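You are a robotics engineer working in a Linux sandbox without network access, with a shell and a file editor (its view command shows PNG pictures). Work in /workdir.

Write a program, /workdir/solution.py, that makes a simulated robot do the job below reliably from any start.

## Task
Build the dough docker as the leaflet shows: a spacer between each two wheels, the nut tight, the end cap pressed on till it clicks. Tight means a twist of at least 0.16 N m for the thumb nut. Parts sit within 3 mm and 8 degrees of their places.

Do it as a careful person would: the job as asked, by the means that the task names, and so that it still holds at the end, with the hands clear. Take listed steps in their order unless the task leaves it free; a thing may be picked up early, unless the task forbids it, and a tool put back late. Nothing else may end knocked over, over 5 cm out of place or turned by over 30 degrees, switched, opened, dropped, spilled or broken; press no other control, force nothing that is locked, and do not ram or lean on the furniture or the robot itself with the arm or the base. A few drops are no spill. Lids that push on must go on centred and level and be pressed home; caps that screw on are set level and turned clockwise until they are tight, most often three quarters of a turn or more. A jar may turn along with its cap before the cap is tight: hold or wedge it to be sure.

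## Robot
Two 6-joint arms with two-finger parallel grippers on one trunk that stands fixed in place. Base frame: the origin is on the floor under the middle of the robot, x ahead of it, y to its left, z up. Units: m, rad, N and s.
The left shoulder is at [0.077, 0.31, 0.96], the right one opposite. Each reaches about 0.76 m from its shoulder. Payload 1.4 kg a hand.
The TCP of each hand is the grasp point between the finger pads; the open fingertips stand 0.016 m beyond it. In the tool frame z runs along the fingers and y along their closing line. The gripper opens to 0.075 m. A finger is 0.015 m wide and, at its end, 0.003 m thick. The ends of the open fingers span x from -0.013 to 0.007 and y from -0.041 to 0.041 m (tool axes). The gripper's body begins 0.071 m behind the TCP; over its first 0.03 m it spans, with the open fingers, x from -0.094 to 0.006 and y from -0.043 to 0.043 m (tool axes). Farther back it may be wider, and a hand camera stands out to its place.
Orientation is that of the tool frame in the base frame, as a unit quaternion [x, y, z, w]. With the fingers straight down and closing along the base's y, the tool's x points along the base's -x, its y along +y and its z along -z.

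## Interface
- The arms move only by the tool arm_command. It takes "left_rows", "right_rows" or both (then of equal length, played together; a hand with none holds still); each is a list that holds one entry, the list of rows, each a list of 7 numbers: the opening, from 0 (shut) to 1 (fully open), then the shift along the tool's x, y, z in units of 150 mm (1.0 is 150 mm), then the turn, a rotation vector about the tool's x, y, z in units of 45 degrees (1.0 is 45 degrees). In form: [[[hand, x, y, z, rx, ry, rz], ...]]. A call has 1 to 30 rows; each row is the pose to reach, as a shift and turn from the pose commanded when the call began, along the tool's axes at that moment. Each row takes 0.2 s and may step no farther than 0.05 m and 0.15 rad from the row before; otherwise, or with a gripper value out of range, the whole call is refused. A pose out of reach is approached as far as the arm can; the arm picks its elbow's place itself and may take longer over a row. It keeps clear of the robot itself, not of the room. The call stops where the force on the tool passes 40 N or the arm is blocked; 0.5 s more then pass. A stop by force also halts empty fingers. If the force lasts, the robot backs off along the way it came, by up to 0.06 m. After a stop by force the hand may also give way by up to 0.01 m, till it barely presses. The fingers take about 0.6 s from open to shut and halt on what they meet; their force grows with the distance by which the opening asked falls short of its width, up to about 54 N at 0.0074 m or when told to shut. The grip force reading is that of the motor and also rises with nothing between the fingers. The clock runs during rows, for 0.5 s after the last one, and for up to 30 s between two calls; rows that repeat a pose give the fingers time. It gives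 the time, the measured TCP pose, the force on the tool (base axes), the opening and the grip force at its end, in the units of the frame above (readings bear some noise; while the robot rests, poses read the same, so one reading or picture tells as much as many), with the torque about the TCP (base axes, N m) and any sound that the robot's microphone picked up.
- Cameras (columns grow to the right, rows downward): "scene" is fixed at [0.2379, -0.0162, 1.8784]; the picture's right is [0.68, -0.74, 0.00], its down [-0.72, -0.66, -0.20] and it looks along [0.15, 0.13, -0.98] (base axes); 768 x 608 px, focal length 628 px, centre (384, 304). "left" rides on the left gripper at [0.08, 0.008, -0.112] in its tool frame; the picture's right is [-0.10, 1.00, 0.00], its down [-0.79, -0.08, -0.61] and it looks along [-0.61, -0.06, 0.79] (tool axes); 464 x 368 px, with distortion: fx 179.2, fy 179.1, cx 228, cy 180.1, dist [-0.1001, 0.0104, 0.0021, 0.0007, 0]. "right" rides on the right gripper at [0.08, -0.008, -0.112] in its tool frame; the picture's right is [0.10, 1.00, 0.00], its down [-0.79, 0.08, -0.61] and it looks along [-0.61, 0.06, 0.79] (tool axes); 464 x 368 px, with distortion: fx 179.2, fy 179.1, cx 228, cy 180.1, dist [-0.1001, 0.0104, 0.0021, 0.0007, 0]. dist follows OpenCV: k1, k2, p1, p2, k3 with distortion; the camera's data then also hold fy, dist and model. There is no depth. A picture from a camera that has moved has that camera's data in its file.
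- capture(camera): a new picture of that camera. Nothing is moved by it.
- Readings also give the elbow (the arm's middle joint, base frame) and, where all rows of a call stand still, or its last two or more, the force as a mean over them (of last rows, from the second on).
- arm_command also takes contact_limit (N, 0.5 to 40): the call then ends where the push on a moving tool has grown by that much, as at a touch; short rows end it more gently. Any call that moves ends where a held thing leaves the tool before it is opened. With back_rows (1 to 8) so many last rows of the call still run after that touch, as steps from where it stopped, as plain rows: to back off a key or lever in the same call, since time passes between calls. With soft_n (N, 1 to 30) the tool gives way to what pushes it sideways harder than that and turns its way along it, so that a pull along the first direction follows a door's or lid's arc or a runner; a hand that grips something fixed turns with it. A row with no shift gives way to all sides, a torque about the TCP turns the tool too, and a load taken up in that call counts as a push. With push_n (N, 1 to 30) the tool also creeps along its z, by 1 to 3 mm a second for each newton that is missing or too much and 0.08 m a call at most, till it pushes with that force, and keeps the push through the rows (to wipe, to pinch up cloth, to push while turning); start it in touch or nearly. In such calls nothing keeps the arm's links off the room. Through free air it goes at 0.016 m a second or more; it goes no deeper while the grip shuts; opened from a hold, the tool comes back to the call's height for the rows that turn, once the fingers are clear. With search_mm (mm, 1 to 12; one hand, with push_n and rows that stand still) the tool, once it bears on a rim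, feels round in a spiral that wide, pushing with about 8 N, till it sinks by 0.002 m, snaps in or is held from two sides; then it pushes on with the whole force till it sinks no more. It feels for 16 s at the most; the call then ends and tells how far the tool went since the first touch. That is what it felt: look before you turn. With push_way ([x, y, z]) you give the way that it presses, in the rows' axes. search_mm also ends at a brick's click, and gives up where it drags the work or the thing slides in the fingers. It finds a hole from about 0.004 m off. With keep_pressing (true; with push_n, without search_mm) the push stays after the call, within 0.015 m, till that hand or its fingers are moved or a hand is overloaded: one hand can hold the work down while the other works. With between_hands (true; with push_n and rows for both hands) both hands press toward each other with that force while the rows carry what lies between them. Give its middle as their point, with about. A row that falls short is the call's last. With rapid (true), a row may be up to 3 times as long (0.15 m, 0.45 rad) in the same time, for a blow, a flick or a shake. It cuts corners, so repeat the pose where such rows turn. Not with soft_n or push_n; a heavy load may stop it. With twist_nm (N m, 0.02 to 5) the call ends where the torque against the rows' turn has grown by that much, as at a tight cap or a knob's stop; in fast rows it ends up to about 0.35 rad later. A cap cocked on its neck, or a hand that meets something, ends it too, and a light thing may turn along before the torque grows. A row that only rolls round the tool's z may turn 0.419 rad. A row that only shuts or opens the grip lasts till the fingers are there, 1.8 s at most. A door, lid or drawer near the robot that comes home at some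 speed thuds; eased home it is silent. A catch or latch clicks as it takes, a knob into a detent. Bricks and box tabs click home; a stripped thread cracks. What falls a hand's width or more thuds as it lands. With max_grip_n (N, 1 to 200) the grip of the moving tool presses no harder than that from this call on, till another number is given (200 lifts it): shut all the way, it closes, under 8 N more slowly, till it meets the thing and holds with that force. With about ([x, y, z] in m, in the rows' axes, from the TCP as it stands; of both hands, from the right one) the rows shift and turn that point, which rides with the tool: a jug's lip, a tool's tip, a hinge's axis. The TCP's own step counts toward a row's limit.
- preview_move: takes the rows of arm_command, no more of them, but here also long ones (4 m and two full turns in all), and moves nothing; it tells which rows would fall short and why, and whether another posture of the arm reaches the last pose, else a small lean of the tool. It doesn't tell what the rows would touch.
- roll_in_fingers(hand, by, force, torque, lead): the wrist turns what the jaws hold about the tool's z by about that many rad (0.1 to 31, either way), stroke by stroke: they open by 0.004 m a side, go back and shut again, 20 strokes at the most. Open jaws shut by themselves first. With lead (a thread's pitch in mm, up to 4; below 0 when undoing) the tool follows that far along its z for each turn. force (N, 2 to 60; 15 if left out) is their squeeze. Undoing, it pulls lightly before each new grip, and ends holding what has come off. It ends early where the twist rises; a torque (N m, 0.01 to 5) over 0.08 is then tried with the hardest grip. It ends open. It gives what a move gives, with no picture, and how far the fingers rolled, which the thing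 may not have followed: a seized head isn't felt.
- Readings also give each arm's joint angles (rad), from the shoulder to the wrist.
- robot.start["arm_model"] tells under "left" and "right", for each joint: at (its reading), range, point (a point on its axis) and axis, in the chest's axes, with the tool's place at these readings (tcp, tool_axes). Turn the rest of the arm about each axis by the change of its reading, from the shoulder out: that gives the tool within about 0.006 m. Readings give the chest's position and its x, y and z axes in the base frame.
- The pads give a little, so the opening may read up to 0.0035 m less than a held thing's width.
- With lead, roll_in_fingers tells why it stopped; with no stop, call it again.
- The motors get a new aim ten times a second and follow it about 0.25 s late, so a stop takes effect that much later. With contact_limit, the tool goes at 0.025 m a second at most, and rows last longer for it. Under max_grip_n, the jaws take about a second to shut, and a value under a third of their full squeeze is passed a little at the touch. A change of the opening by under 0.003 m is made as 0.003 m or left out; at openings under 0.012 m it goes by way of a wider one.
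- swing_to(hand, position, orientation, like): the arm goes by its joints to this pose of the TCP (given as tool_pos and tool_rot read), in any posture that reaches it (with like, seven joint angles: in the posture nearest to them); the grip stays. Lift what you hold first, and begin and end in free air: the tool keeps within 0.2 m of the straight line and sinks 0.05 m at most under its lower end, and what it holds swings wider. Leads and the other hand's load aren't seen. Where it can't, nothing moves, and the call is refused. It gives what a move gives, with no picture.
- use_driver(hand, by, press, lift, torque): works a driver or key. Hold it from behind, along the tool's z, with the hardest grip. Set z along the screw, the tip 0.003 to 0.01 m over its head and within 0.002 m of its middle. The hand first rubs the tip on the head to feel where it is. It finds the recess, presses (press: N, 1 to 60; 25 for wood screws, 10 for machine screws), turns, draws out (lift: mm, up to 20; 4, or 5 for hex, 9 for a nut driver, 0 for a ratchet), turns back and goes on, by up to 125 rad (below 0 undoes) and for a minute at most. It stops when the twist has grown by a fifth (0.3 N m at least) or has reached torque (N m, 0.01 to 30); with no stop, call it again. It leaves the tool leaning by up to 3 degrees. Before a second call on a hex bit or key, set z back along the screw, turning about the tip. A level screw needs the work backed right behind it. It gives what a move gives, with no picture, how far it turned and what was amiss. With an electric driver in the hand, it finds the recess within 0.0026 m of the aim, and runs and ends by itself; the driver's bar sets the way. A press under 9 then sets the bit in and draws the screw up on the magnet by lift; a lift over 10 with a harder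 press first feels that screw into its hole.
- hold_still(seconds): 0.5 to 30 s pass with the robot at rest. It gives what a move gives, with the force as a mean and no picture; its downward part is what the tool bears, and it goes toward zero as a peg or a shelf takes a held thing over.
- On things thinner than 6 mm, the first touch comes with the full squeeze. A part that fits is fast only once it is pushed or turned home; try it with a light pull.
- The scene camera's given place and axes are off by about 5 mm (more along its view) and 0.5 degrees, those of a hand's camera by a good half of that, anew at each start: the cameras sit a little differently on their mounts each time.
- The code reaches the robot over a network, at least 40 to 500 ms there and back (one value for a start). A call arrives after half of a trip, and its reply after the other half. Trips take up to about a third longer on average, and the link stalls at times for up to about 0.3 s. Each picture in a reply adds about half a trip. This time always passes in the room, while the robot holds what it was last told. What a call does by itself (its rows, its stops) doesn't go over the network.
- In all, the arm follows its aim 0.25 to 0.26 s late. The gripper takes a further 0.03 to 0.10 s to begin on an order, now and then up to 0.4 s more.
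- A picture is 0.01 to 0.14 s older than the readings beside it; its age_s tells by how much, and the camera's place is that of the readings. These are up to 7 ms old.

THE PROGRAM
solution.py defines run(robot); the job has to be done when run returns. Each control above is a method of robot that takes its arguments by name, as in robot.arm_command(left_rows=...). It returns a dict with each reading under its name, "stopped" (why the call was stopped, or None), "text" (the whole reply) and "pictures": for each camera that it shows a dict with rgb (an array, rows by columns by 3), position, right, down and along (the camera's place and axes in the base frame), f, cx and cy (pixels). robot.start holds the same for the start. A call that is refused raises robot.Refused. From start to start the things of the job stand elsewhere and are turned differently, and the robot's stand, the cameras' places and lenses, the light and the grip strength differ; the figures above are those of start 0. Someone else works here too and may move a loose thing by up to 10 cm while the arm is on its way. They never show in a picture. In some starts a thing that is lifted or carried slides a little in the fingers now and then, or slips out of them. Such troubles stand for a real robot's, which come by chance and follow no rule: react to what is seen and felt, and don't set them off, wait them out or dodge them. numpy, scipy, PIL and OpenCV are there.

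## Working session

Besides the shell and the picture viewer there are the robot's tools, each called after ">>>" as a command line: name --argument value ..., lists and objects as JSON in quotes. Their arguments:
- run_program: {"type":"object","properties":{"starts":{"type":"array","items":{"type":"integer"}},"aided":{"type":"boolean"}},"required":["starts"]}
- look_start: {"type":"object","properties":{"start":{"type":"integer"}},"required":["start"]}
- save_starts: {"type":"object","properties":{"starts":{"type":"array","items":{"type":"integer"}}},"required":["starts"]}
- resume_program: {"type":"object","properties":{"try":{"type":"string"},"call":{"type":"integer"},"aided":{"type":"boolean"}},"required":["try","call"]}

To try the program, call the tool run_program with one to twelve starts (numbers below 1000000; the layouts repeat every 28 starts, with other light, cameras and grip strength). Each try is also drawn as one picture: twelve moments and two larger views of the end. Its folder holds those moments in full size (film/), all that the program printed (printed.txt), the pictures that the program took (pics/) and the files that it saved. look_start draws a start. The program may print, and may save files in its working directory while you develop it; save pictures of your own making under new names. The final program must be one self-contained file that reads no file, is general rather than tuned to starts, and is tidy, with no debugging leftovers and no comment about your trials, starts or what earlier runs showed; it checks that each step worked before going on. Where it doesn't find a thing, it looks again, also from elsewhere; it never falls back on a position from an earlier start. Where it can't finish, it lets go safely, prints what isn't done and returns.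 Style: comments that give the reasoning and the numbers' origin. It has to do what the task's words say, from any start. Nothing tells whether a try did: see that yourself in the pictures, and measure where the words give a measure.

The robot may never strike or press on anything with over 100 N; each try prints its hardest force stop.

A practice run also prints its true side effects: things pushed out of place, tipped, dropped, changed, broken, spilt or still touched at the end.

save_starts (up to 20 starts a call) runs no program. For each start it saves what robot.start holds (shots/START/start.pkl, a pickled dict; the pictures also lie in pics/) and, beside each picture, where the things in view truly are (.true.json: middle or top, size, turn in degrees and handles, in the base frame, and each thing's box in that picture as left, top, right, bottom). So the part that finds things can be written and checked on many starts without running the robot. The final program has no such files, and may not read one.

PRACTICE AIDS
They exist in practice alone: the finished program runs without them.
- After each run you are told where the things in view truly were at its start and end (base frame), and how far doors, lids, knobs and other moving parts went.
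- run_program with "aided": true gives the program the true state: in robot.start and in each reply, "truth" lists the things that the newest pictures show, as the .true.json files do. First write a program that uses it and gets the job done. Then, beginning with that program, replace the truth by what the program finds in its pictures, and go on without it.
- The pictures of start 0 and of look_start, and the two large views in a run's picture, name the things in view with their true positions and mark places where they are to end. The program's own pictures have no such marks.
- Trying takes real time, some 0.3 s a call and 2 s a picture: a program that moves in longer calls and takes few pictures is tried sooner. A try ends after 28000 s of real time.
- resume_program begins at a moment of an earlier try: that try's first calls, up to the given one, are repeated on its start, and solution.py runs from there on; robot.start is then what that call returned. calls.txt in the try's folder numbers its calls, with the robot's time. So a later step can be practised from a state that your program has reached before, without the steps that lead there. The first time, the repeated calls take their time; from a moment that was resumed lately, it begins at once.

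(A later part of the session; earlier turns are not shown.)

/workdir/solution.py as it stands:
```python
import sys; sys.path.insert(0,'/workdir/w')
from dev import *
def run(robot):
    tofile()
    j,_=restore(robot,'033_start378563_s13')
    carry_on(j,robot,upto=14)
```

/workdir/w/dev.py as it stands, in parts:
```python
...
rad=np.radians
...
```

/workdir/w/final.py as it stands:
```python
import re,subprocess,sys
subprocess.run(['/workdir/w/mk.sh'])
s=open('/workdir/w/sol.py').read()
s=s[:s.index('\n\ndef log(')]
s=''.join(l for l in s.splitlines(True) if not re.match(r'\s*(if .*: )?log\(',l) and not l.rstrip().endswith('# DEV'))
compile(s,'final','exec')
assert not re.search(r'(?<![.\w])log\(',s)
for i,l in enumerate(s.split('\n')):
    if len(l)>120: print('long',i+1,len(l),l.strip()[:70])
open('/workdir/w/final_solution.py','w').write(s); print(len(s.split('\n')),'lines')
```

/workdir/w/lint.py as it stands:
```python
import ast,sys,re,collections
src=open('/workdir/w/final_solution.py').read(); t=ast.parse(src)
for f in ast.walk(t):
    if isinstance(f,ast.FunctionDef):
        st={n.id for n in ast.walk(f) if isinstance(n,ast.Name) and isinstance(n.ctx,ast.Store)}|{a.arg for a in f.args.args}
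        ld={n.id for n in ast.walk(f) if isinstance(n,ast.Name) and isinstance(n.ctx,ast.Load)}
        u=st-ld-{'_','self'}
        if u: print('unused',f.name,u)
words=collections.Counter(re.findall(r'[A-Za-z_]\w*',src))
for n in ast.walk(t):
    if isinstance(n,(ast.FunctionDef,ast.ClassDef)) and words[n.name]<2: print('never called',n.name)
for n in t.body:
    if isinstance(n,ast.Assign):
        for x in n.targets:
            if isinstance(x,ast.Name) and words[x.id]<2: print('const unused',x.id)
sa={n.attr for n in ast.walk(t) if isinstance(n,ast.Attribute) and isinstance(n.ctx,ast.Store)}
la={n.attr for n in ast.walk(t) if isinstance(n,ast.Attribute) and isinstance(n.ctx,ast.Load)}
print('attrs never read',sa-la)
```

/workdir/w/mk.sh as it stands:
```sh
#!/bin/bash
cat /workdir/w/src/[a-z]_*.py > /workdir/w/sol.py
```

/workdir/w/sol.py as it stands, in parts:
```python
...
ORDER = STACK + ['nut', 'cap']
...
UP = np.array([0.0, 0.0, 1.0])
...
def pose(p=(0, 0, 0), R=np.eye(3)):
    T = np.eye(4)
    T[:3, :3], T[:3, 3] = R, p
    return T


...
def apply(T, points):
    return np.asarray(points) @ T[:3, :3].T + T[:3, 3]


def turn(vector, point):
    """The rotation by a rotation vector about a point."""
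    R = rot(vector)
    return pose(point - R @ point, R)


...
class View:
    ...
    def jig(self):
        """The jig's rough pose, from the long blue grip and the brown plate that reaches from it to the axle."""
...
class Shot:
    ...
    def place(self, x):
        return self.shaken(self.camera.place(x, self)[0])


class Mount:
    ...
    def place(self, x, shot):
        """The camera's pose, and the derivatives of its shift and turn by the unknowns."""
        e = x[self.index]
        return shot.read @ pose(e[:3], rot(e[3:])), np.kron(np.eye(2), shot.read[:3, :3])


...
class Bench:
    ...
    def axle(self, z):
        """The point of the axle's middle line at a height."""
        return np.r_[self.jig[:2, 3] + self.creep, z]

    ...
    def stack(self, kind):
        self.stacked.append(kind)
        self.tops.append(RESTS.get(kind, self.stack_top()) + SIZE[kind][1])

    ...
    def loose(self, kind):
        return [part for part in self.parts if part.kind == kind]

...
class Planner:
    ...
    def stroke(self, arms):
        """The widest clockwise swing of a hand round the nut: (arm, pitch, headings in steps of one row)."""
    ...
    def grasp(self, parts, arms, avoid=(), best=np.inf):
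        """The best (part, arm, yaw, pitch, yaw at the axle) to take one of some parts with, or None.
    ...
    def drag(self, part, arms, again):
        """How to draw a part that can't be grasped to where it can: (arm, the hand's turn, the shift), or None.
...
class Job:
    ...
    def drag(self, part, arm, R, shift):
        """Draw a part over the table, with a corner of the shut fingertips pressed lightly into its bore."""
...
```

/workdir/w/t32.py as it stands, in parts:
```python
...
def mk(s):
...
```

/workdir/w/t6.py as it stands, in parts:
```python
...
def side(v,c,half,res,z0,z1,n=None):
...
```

View /workdir/runs/034_start378563/film.png

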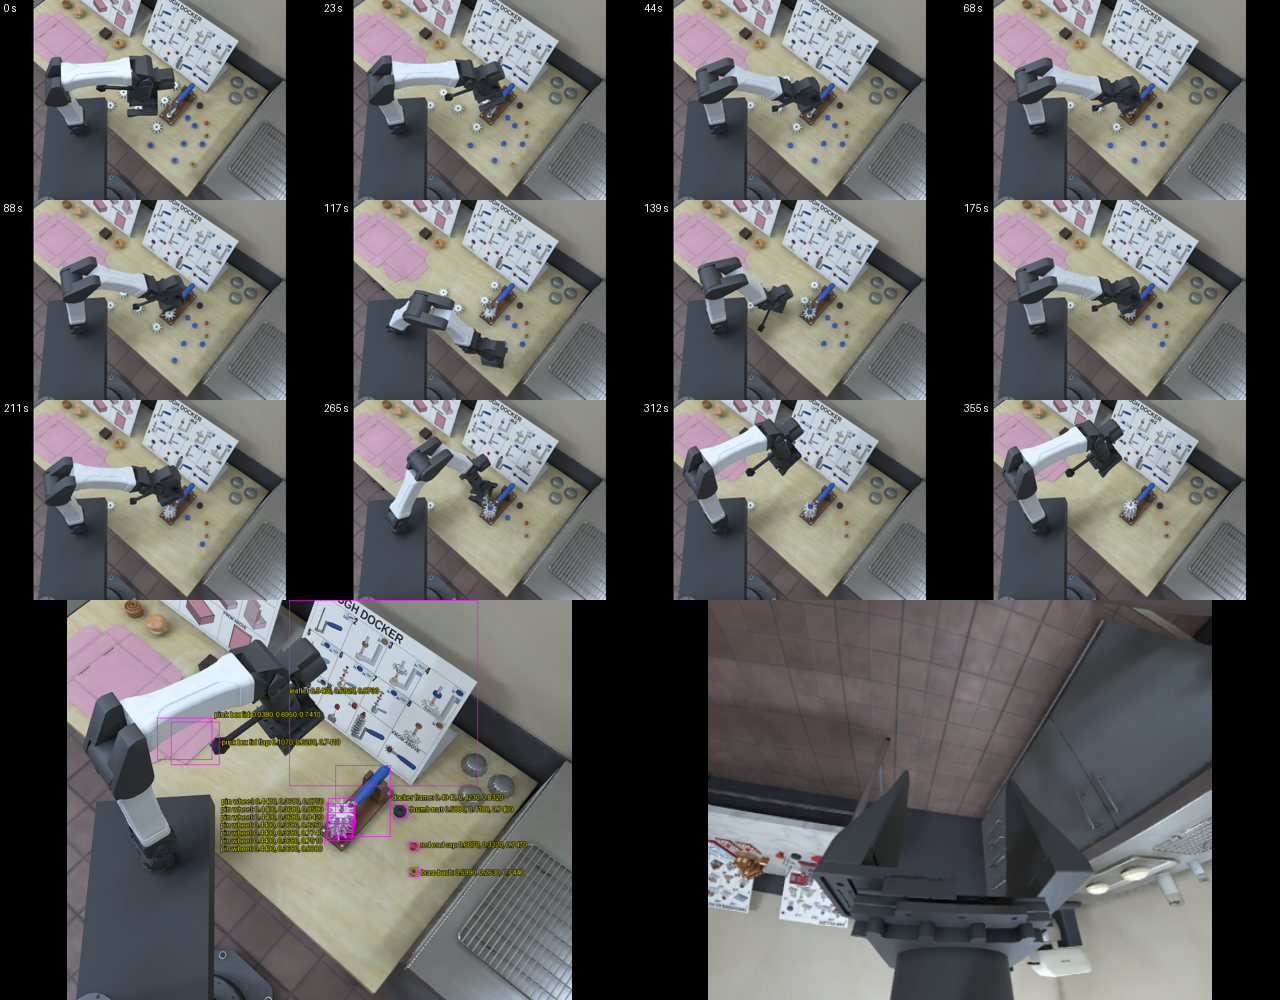

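```bash
cd /workdir/runs/034_start378563/pics; python3 -c "
import cv2,numpy as np
ims=[cv2.imread(f'{n}_left.png') for n in (253,257,260,262)]
cv2.imwrite('/workdir/w/v.jpg',np.vstack([np.hstack(ims[:2]),np.hstack(ims[2:])]))"; grep -n "def match" -A42 /workdir/w/src/b_vision.py; grep -n "def loose_parts" -A50 /workdir/w/src/b_vision.py
```

```text
154:    def match(self, kind, T, yaw=0.0, rod=None):
155-        """The pixel of the middle of a part that is expected at the pose T, and how well it fits.
156-
157-        rod is the end of the axle, if that stands out of its bore.
158-        """
159-        bore = apply(T, ring(BORE * 1.25) + UP * SIZE[kind][1] / 2)
160-        hole = [] if kind == 'cap' else [self.px(bore if rod is None else np.r_[bore, rod + ring(BORE)])]
161-        found = fit_outline(self.maps[kind], [self.px(apply(T, s)) for s in part_solids(kind, yaw)], hole, self.hidden)
162-        return (None, 0) if found is None else (self.px(T[:3, 3]) + found[0], found[1])
163-
164-    def wheel_yaw(self, place):
165-        """The heading of a wheel's pins, from the tenth harmonic of rings through them, and its strength."""
166-        n = 8 * PINS
167-        values = sample(self.maps['wheel'], self.px(place + np.array([ring(r, n) for r in (0.021, 0.023, 0.025)])))
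168-        wave = (values * np.exp(2j * np.pi * PINS * np.arange(n) / n)).mean()
169-        return np.angle(wave) / PINS, abs(wave)
170-
171-    def loose_parts(self):
172-        """All parts that lie flat on the table: dicts of kind, pixel, yaw and whether it is seen cleanly."""
173-        parts = []
174-        for kind, (_, height) in SIZE.items():
175-            z = TABLE + height / 2
176-            mask = (self.maps[kind] * (1 - self.hidden) > 0.55).astype('u1')
177-            if kind == 'nut':  # the jig's edges and thin shadows are as dark, and may join it
178-                mask = cv2.morphologyEx(mask, cv2.MORPH_OPEN, np.ones((3, 3), 'u1'))
179-            for contour in cv2.findContours(mask, cv2.RETR_LIST, cv2.CHAIN_APPROX_NONE)[0]:
180-                m = cv2.moments(contour)
181-                if m['m00'] < 4 or cv2.contourArea(contour, True) > 0:  # specks, and the rims of holes
182-                    continue
183-                place = self.hit([m['m10'] / m['m00'], m['m01'] / m['m00']], z)
184-                sight = self.T[:3, 3] - place
185-                if sight[2] < 0.25 * np.linalg.norm(sight) or np.linalg.norm(place[:2] - IN_FRONT) > 0.7:
186-                    continue
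187-                area = cv2.contourArea(cv2.convexHull(self.px(place + part_solids(kind)[0]).astype('f4')))
188-                if not 0.4 < (m['m00'] + len(contour) / 2) / area / (1.5 if kind == 'wheel' else 1) < 2:
189-                    continue
190-                yaw, pins = 0.0, 1.0
191-                for _ in range(2 if kind == 'wheel' else 1):
192-                    if kind == 'wheel':
193-                        yaw, pins = self.wheel_yaw(place)
194-                    uv, score = self.match(kind, pose(place), yaw)
195-                    if uv is None:
196-                        break
171:    def loose_parts(self):
172-        """All parts that lie flat on the table: dicts of kind, pixel, yaw and whether it is seen cleanly."""
173-        parts = []
174-        for kind, (_, height) in SIZE.items():
175-            z = TABLE + height / 2
176-            mask = (self.maps[kind] * (1 - self.hidden) > 0.55).astype('u1')
177-            if kind == 'nut':  # the jig's edges and thin shadows are as dark, and may join it
178-                mask = cv2.morphologyEx(mask, cv2.MORPH_OPEN, np.ones((3, 3), 'u1'))
179-            for contour in cv2.findContours(mask, cv2.RETR_LIST, cv2.CHAIN_APPROX_NONE)[0]:
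180-                m = cv2.moments(contour)
181-                if m['m00'] < 4 or cv2.contourArea(contour, True) > 0:  # specks, and the rims of holes
182-                    continue
183-                place = self.hit([m['m10'] / m['m00'], m['m01'] / m['m00']], z)
184-                sight = self.T[:3, 3] - place
185-                if sight[2] < 0.25 * np.linalg.norm(sight) or np.linalg.norm(place[:2] - IN_FRONT) > 0.7:
186-                    continue
187-                area = cv2.contourArea(cv2.convexHull(self.px(place + part_solids(kind)[0]).astype('f4')))
188-                if not 0.4 < (m['m00'] + len(contour) / 2) / area / (1.5 if kind == 'wheel' else 1) < 2:
189-                    continue
190-                yaw, pins = 0.0, 1.0
191-                for _ in range(2 if kind == 'wheel' else 1):
192-                    if kind == 'wheel':
193-                        yaw, pins = self.wheel_yaw(place)
194-                    uv, score = self.match(kind, pose(place), yaw)
195-                    if uv is None:
196-                        break
197-                    place = self.hit(uv, z)
198-                shown = self.shows(place + ring(outer_radius(kind), 12), 1).mean()
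199-                # A part in full view correlates with its silhouette by about 0.9; some loss is allowed for shadows.
200-                if score < 0.75 or pins < 0.035 or shown < 0.55:
201-                    continue
202-                # The leaflet's drawings have the parts' colours too, but no wood round them.
203-                if sample(self.wood, self.px(place + ring(outer_radius(kind) * 1.1 + 0.005, 32))).mean() > 0.3:
204-                    parts.append({'kind': kind, 'uv': uv, 'yaw': yaw, 'clean': shown == 1 and score > 0.88})
205-        return parts
206-
207-    def jig(self):
208-        """The jig's rough pose, from the long blue grip and the brown plate that reaches from it to the axle."""
209-        best, found = 0.3, None
210-        count, labels, stats, _ = cv2.connectedComponentsWithStats((self.maps['spacer'] > 0.5).astype('u1'))
211-        plate = [(x, y, TABLE + 0.01) for x in np.linspace(-0.025, 0.155, 12) for y in (-0.026, 0.026)]
212-        for i in range(1, count):
213-            if stats[i, cv2.CC_STAT_AREA] < 60:
214-                continue
215-            points = self.hit(np.argwhere(labels == i)[:, ::-1], HANDLE[1])[:, :2]
216-            spread, axes = np.linalg.eigh(np.cov(points.T))
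217-            if not 0.02 ** 2 < spread[1] < 0.04 ** 2:  # a 0.11 m rod spreads by 0.03 m
218-                continue
219-            for axis in (axes[:, 1], -axes[:, 1]):
220-                T = pose([*(points.mean(0) - HANDLE[0] * axis), 0], rot([0, 0, np.arctan2(axis[1], axis[0])]))
221-                brown = sample(self.maps['jig'], self.px(apply(T, plate))).mean()
```

View /workdir/w/v.jpg

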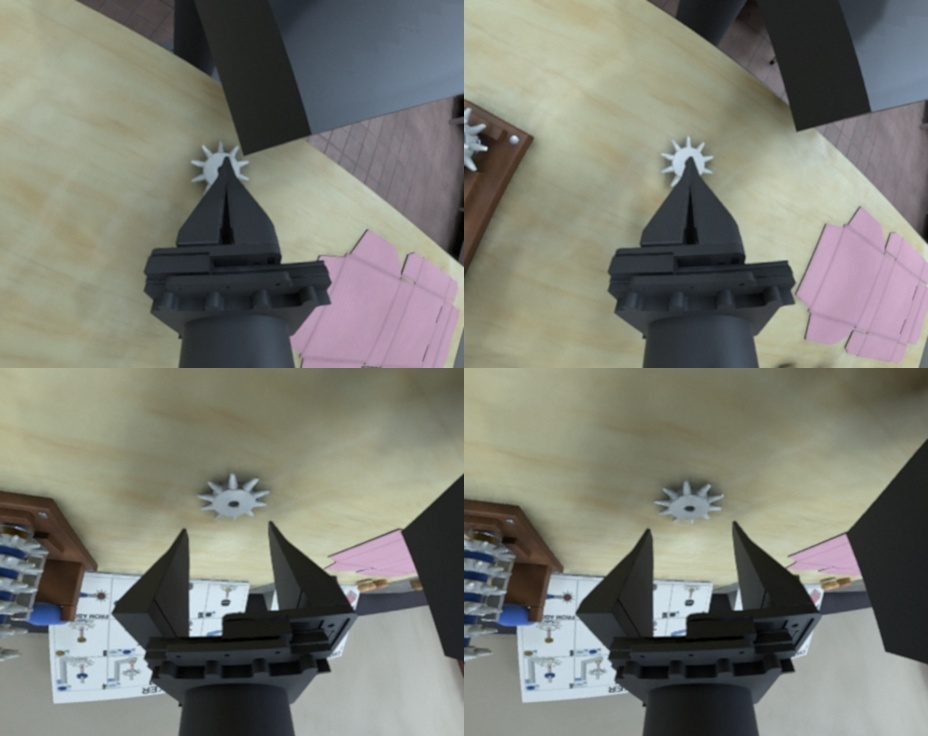

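```bash
cd /workdir/w; cat > t65.py <<'EOF'
from t32 import *
from multiprocessing import Pool
def one(a):
    s,seed=a; rng=np.random.default_rng(seed*100+s)
    j=mk(s); b=j.bench
    D=pose([*rng.uniform(-0.025,0.025,2),0])@turn(UP*rad(rng.uniform(-3,3)),b.jig[:3,3])
    b.jig=D@b.jig
    for p in b.parts: b.fit.x[p.mark]=apply(D,p.place)
    j.arms=[a for a in b.arms.values() if np.linalg.norm(b.axle(0)[:2]-a.base)<0.64]
    out=''
    for k in ORDER:
        if not b.loose(k): b.stack(k); continue
        plan=j.planner.grasp(b.loose(k),j.arms)
        if plan is None:
            part=next((p for p in b.loose(k) if j.planner.drag(p,j.arms,0)),None)
            if part is None:
                part=b.loose(k)[0]
                out+=' NONE-%s%s far %s'%(k,np.round(part.place[:2],2).tolist(),[round(np.linalg.norm(part.place[:2]-a.base),2) for a in j.arms])
            else: out+=' drag-'+k
            b.parts.remove(part)
        else: b.parts.remove(plan[0])
        b.stack(k)
    a,p,y=j.planner.stroke(j.arms)
    return '%d/%d %s axle %s'%(s,seed,''.join(a.side[0] for a in j.arms),[round(np.linalg.norm(b.axle(0)[:2]-a.base),2) for a in b.arms.values()])+out+(' STROKE %d'%len(y) if len(y)<10 else ''),bool(out) or len(y)<10
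if __name__=='__main__':
    with Pool(2) as P:
        for r,show in P.imap(one,[(s,k) for s in range(28) for k in range(6)]):
            if show: print(r,flush=True)
EOF
OMP_NUM_THREADS=1 timeout 560 python3 t65.py
```

```text
3/0 l axle [np.float64(0.37), np.float64(0.75)] drag-wheel
3/1 l axle [np.float64(0.38), np.float64(0.75)] drag-wheel
3/2 l axle [np.float64(0.4), np.float64(0.77)] drag-wheel
3/3 l axle [np.float64(0.37), np.float64(0.76)] drag-wheel
3/4 l axle [np.float64(0.38), np.float64(0.78)] drag-wheel
3/5 l axle [np.float64(0.38), np.float64(0.76)] drag-wheel
6/0 lr axle [np.float64(0.46), np.float64(0.57)] drag-bush
6/1 lr axle [np.float64(0.49), np.float64(0.57)] drag-bush
6/2 lr axle [np.float64(0.48), np.float64(0.58)] NONE-bush[0.75, 0.02] far [np.float64(0.74), np.float64(0.76)]
6/3 lr axle [np.float64(0.44), np.float64(0.55)] drag-bush
6/4 lr axle [np.float64(0.45), np.float64(0.54)] drag-bush
6/5 lr axle [np.float64(0.45), np.float64(0.56)] drag-bush
15/2 lr axle [np.float64(0.58), np.float64(0.56)] drag-bush
15/3 lr axle [np.float64(0.55), np.float64(0.57)] drag-bush
15/4 lr axle [np.float64(0.56), np.float64(0.57)] drag-bush
16/2 lr axle [np.float64(0.49), np.float64(0.56)] drag-cap
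16/3 lr axle [np.float64(0.51), np.float64(0.54)] drag-cap
```

```bash
cd /workdir/w; python3 final.py; python3 lint.py; cp -r src src_035; cp final_solution.py final_035.py; cp final_solution.py ../solution.py; diff final_032.py final_035.py; python3 -c "print([s%28 for s in [560311,476090,270155,486915,122312,611763,555776,9012,622845,123930,571574,654873]])"
```

```text
1791 lines
attrs never read set()
1233,1234c1233,1234
<         Rolled by 60 degrees, the hand clears the table up to a pitch of 66 degrees, which reaches 0.74 m, and it can
<         lean back under the edge of the beam.
---
>         Rolled by 60 degrees, the hand clears the table up to a pitch of 66 degrees, which reaches 0.74 m. Rolled a
>         little, it can also lean back far enough to reach under the edge of the beam.
1237,1238c1237,1238
<         turns += [(swing, pitch, roll) for swing in (-30, -15, 0, 15, 30) for pitch in (-30, -20, 58, 62, 66)
<                   for roll in (-60, 60)]
---
>         turns += [(swing, pitch, way * roll) for swing in (-30, -15, 0, 15, 30) for way in (-1, 1)
>                   for pitch, roll in ((-40, 30), (-30, 60), (-20, 60), (58, 60), (62, 60), (66, 60))]
1260c1260
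<             for shift in np.vstack([ring(length, 12) for length in (0.04, 0.07, 0.1)]):
---
>             for shift in np.vstack([ring(length, 12) for length in (0.04, 0.07, 0.1, 0.14)]):
[3, 6, 11, 23, 8, 19, 4, 24, 13, 2, 10, 9]
```

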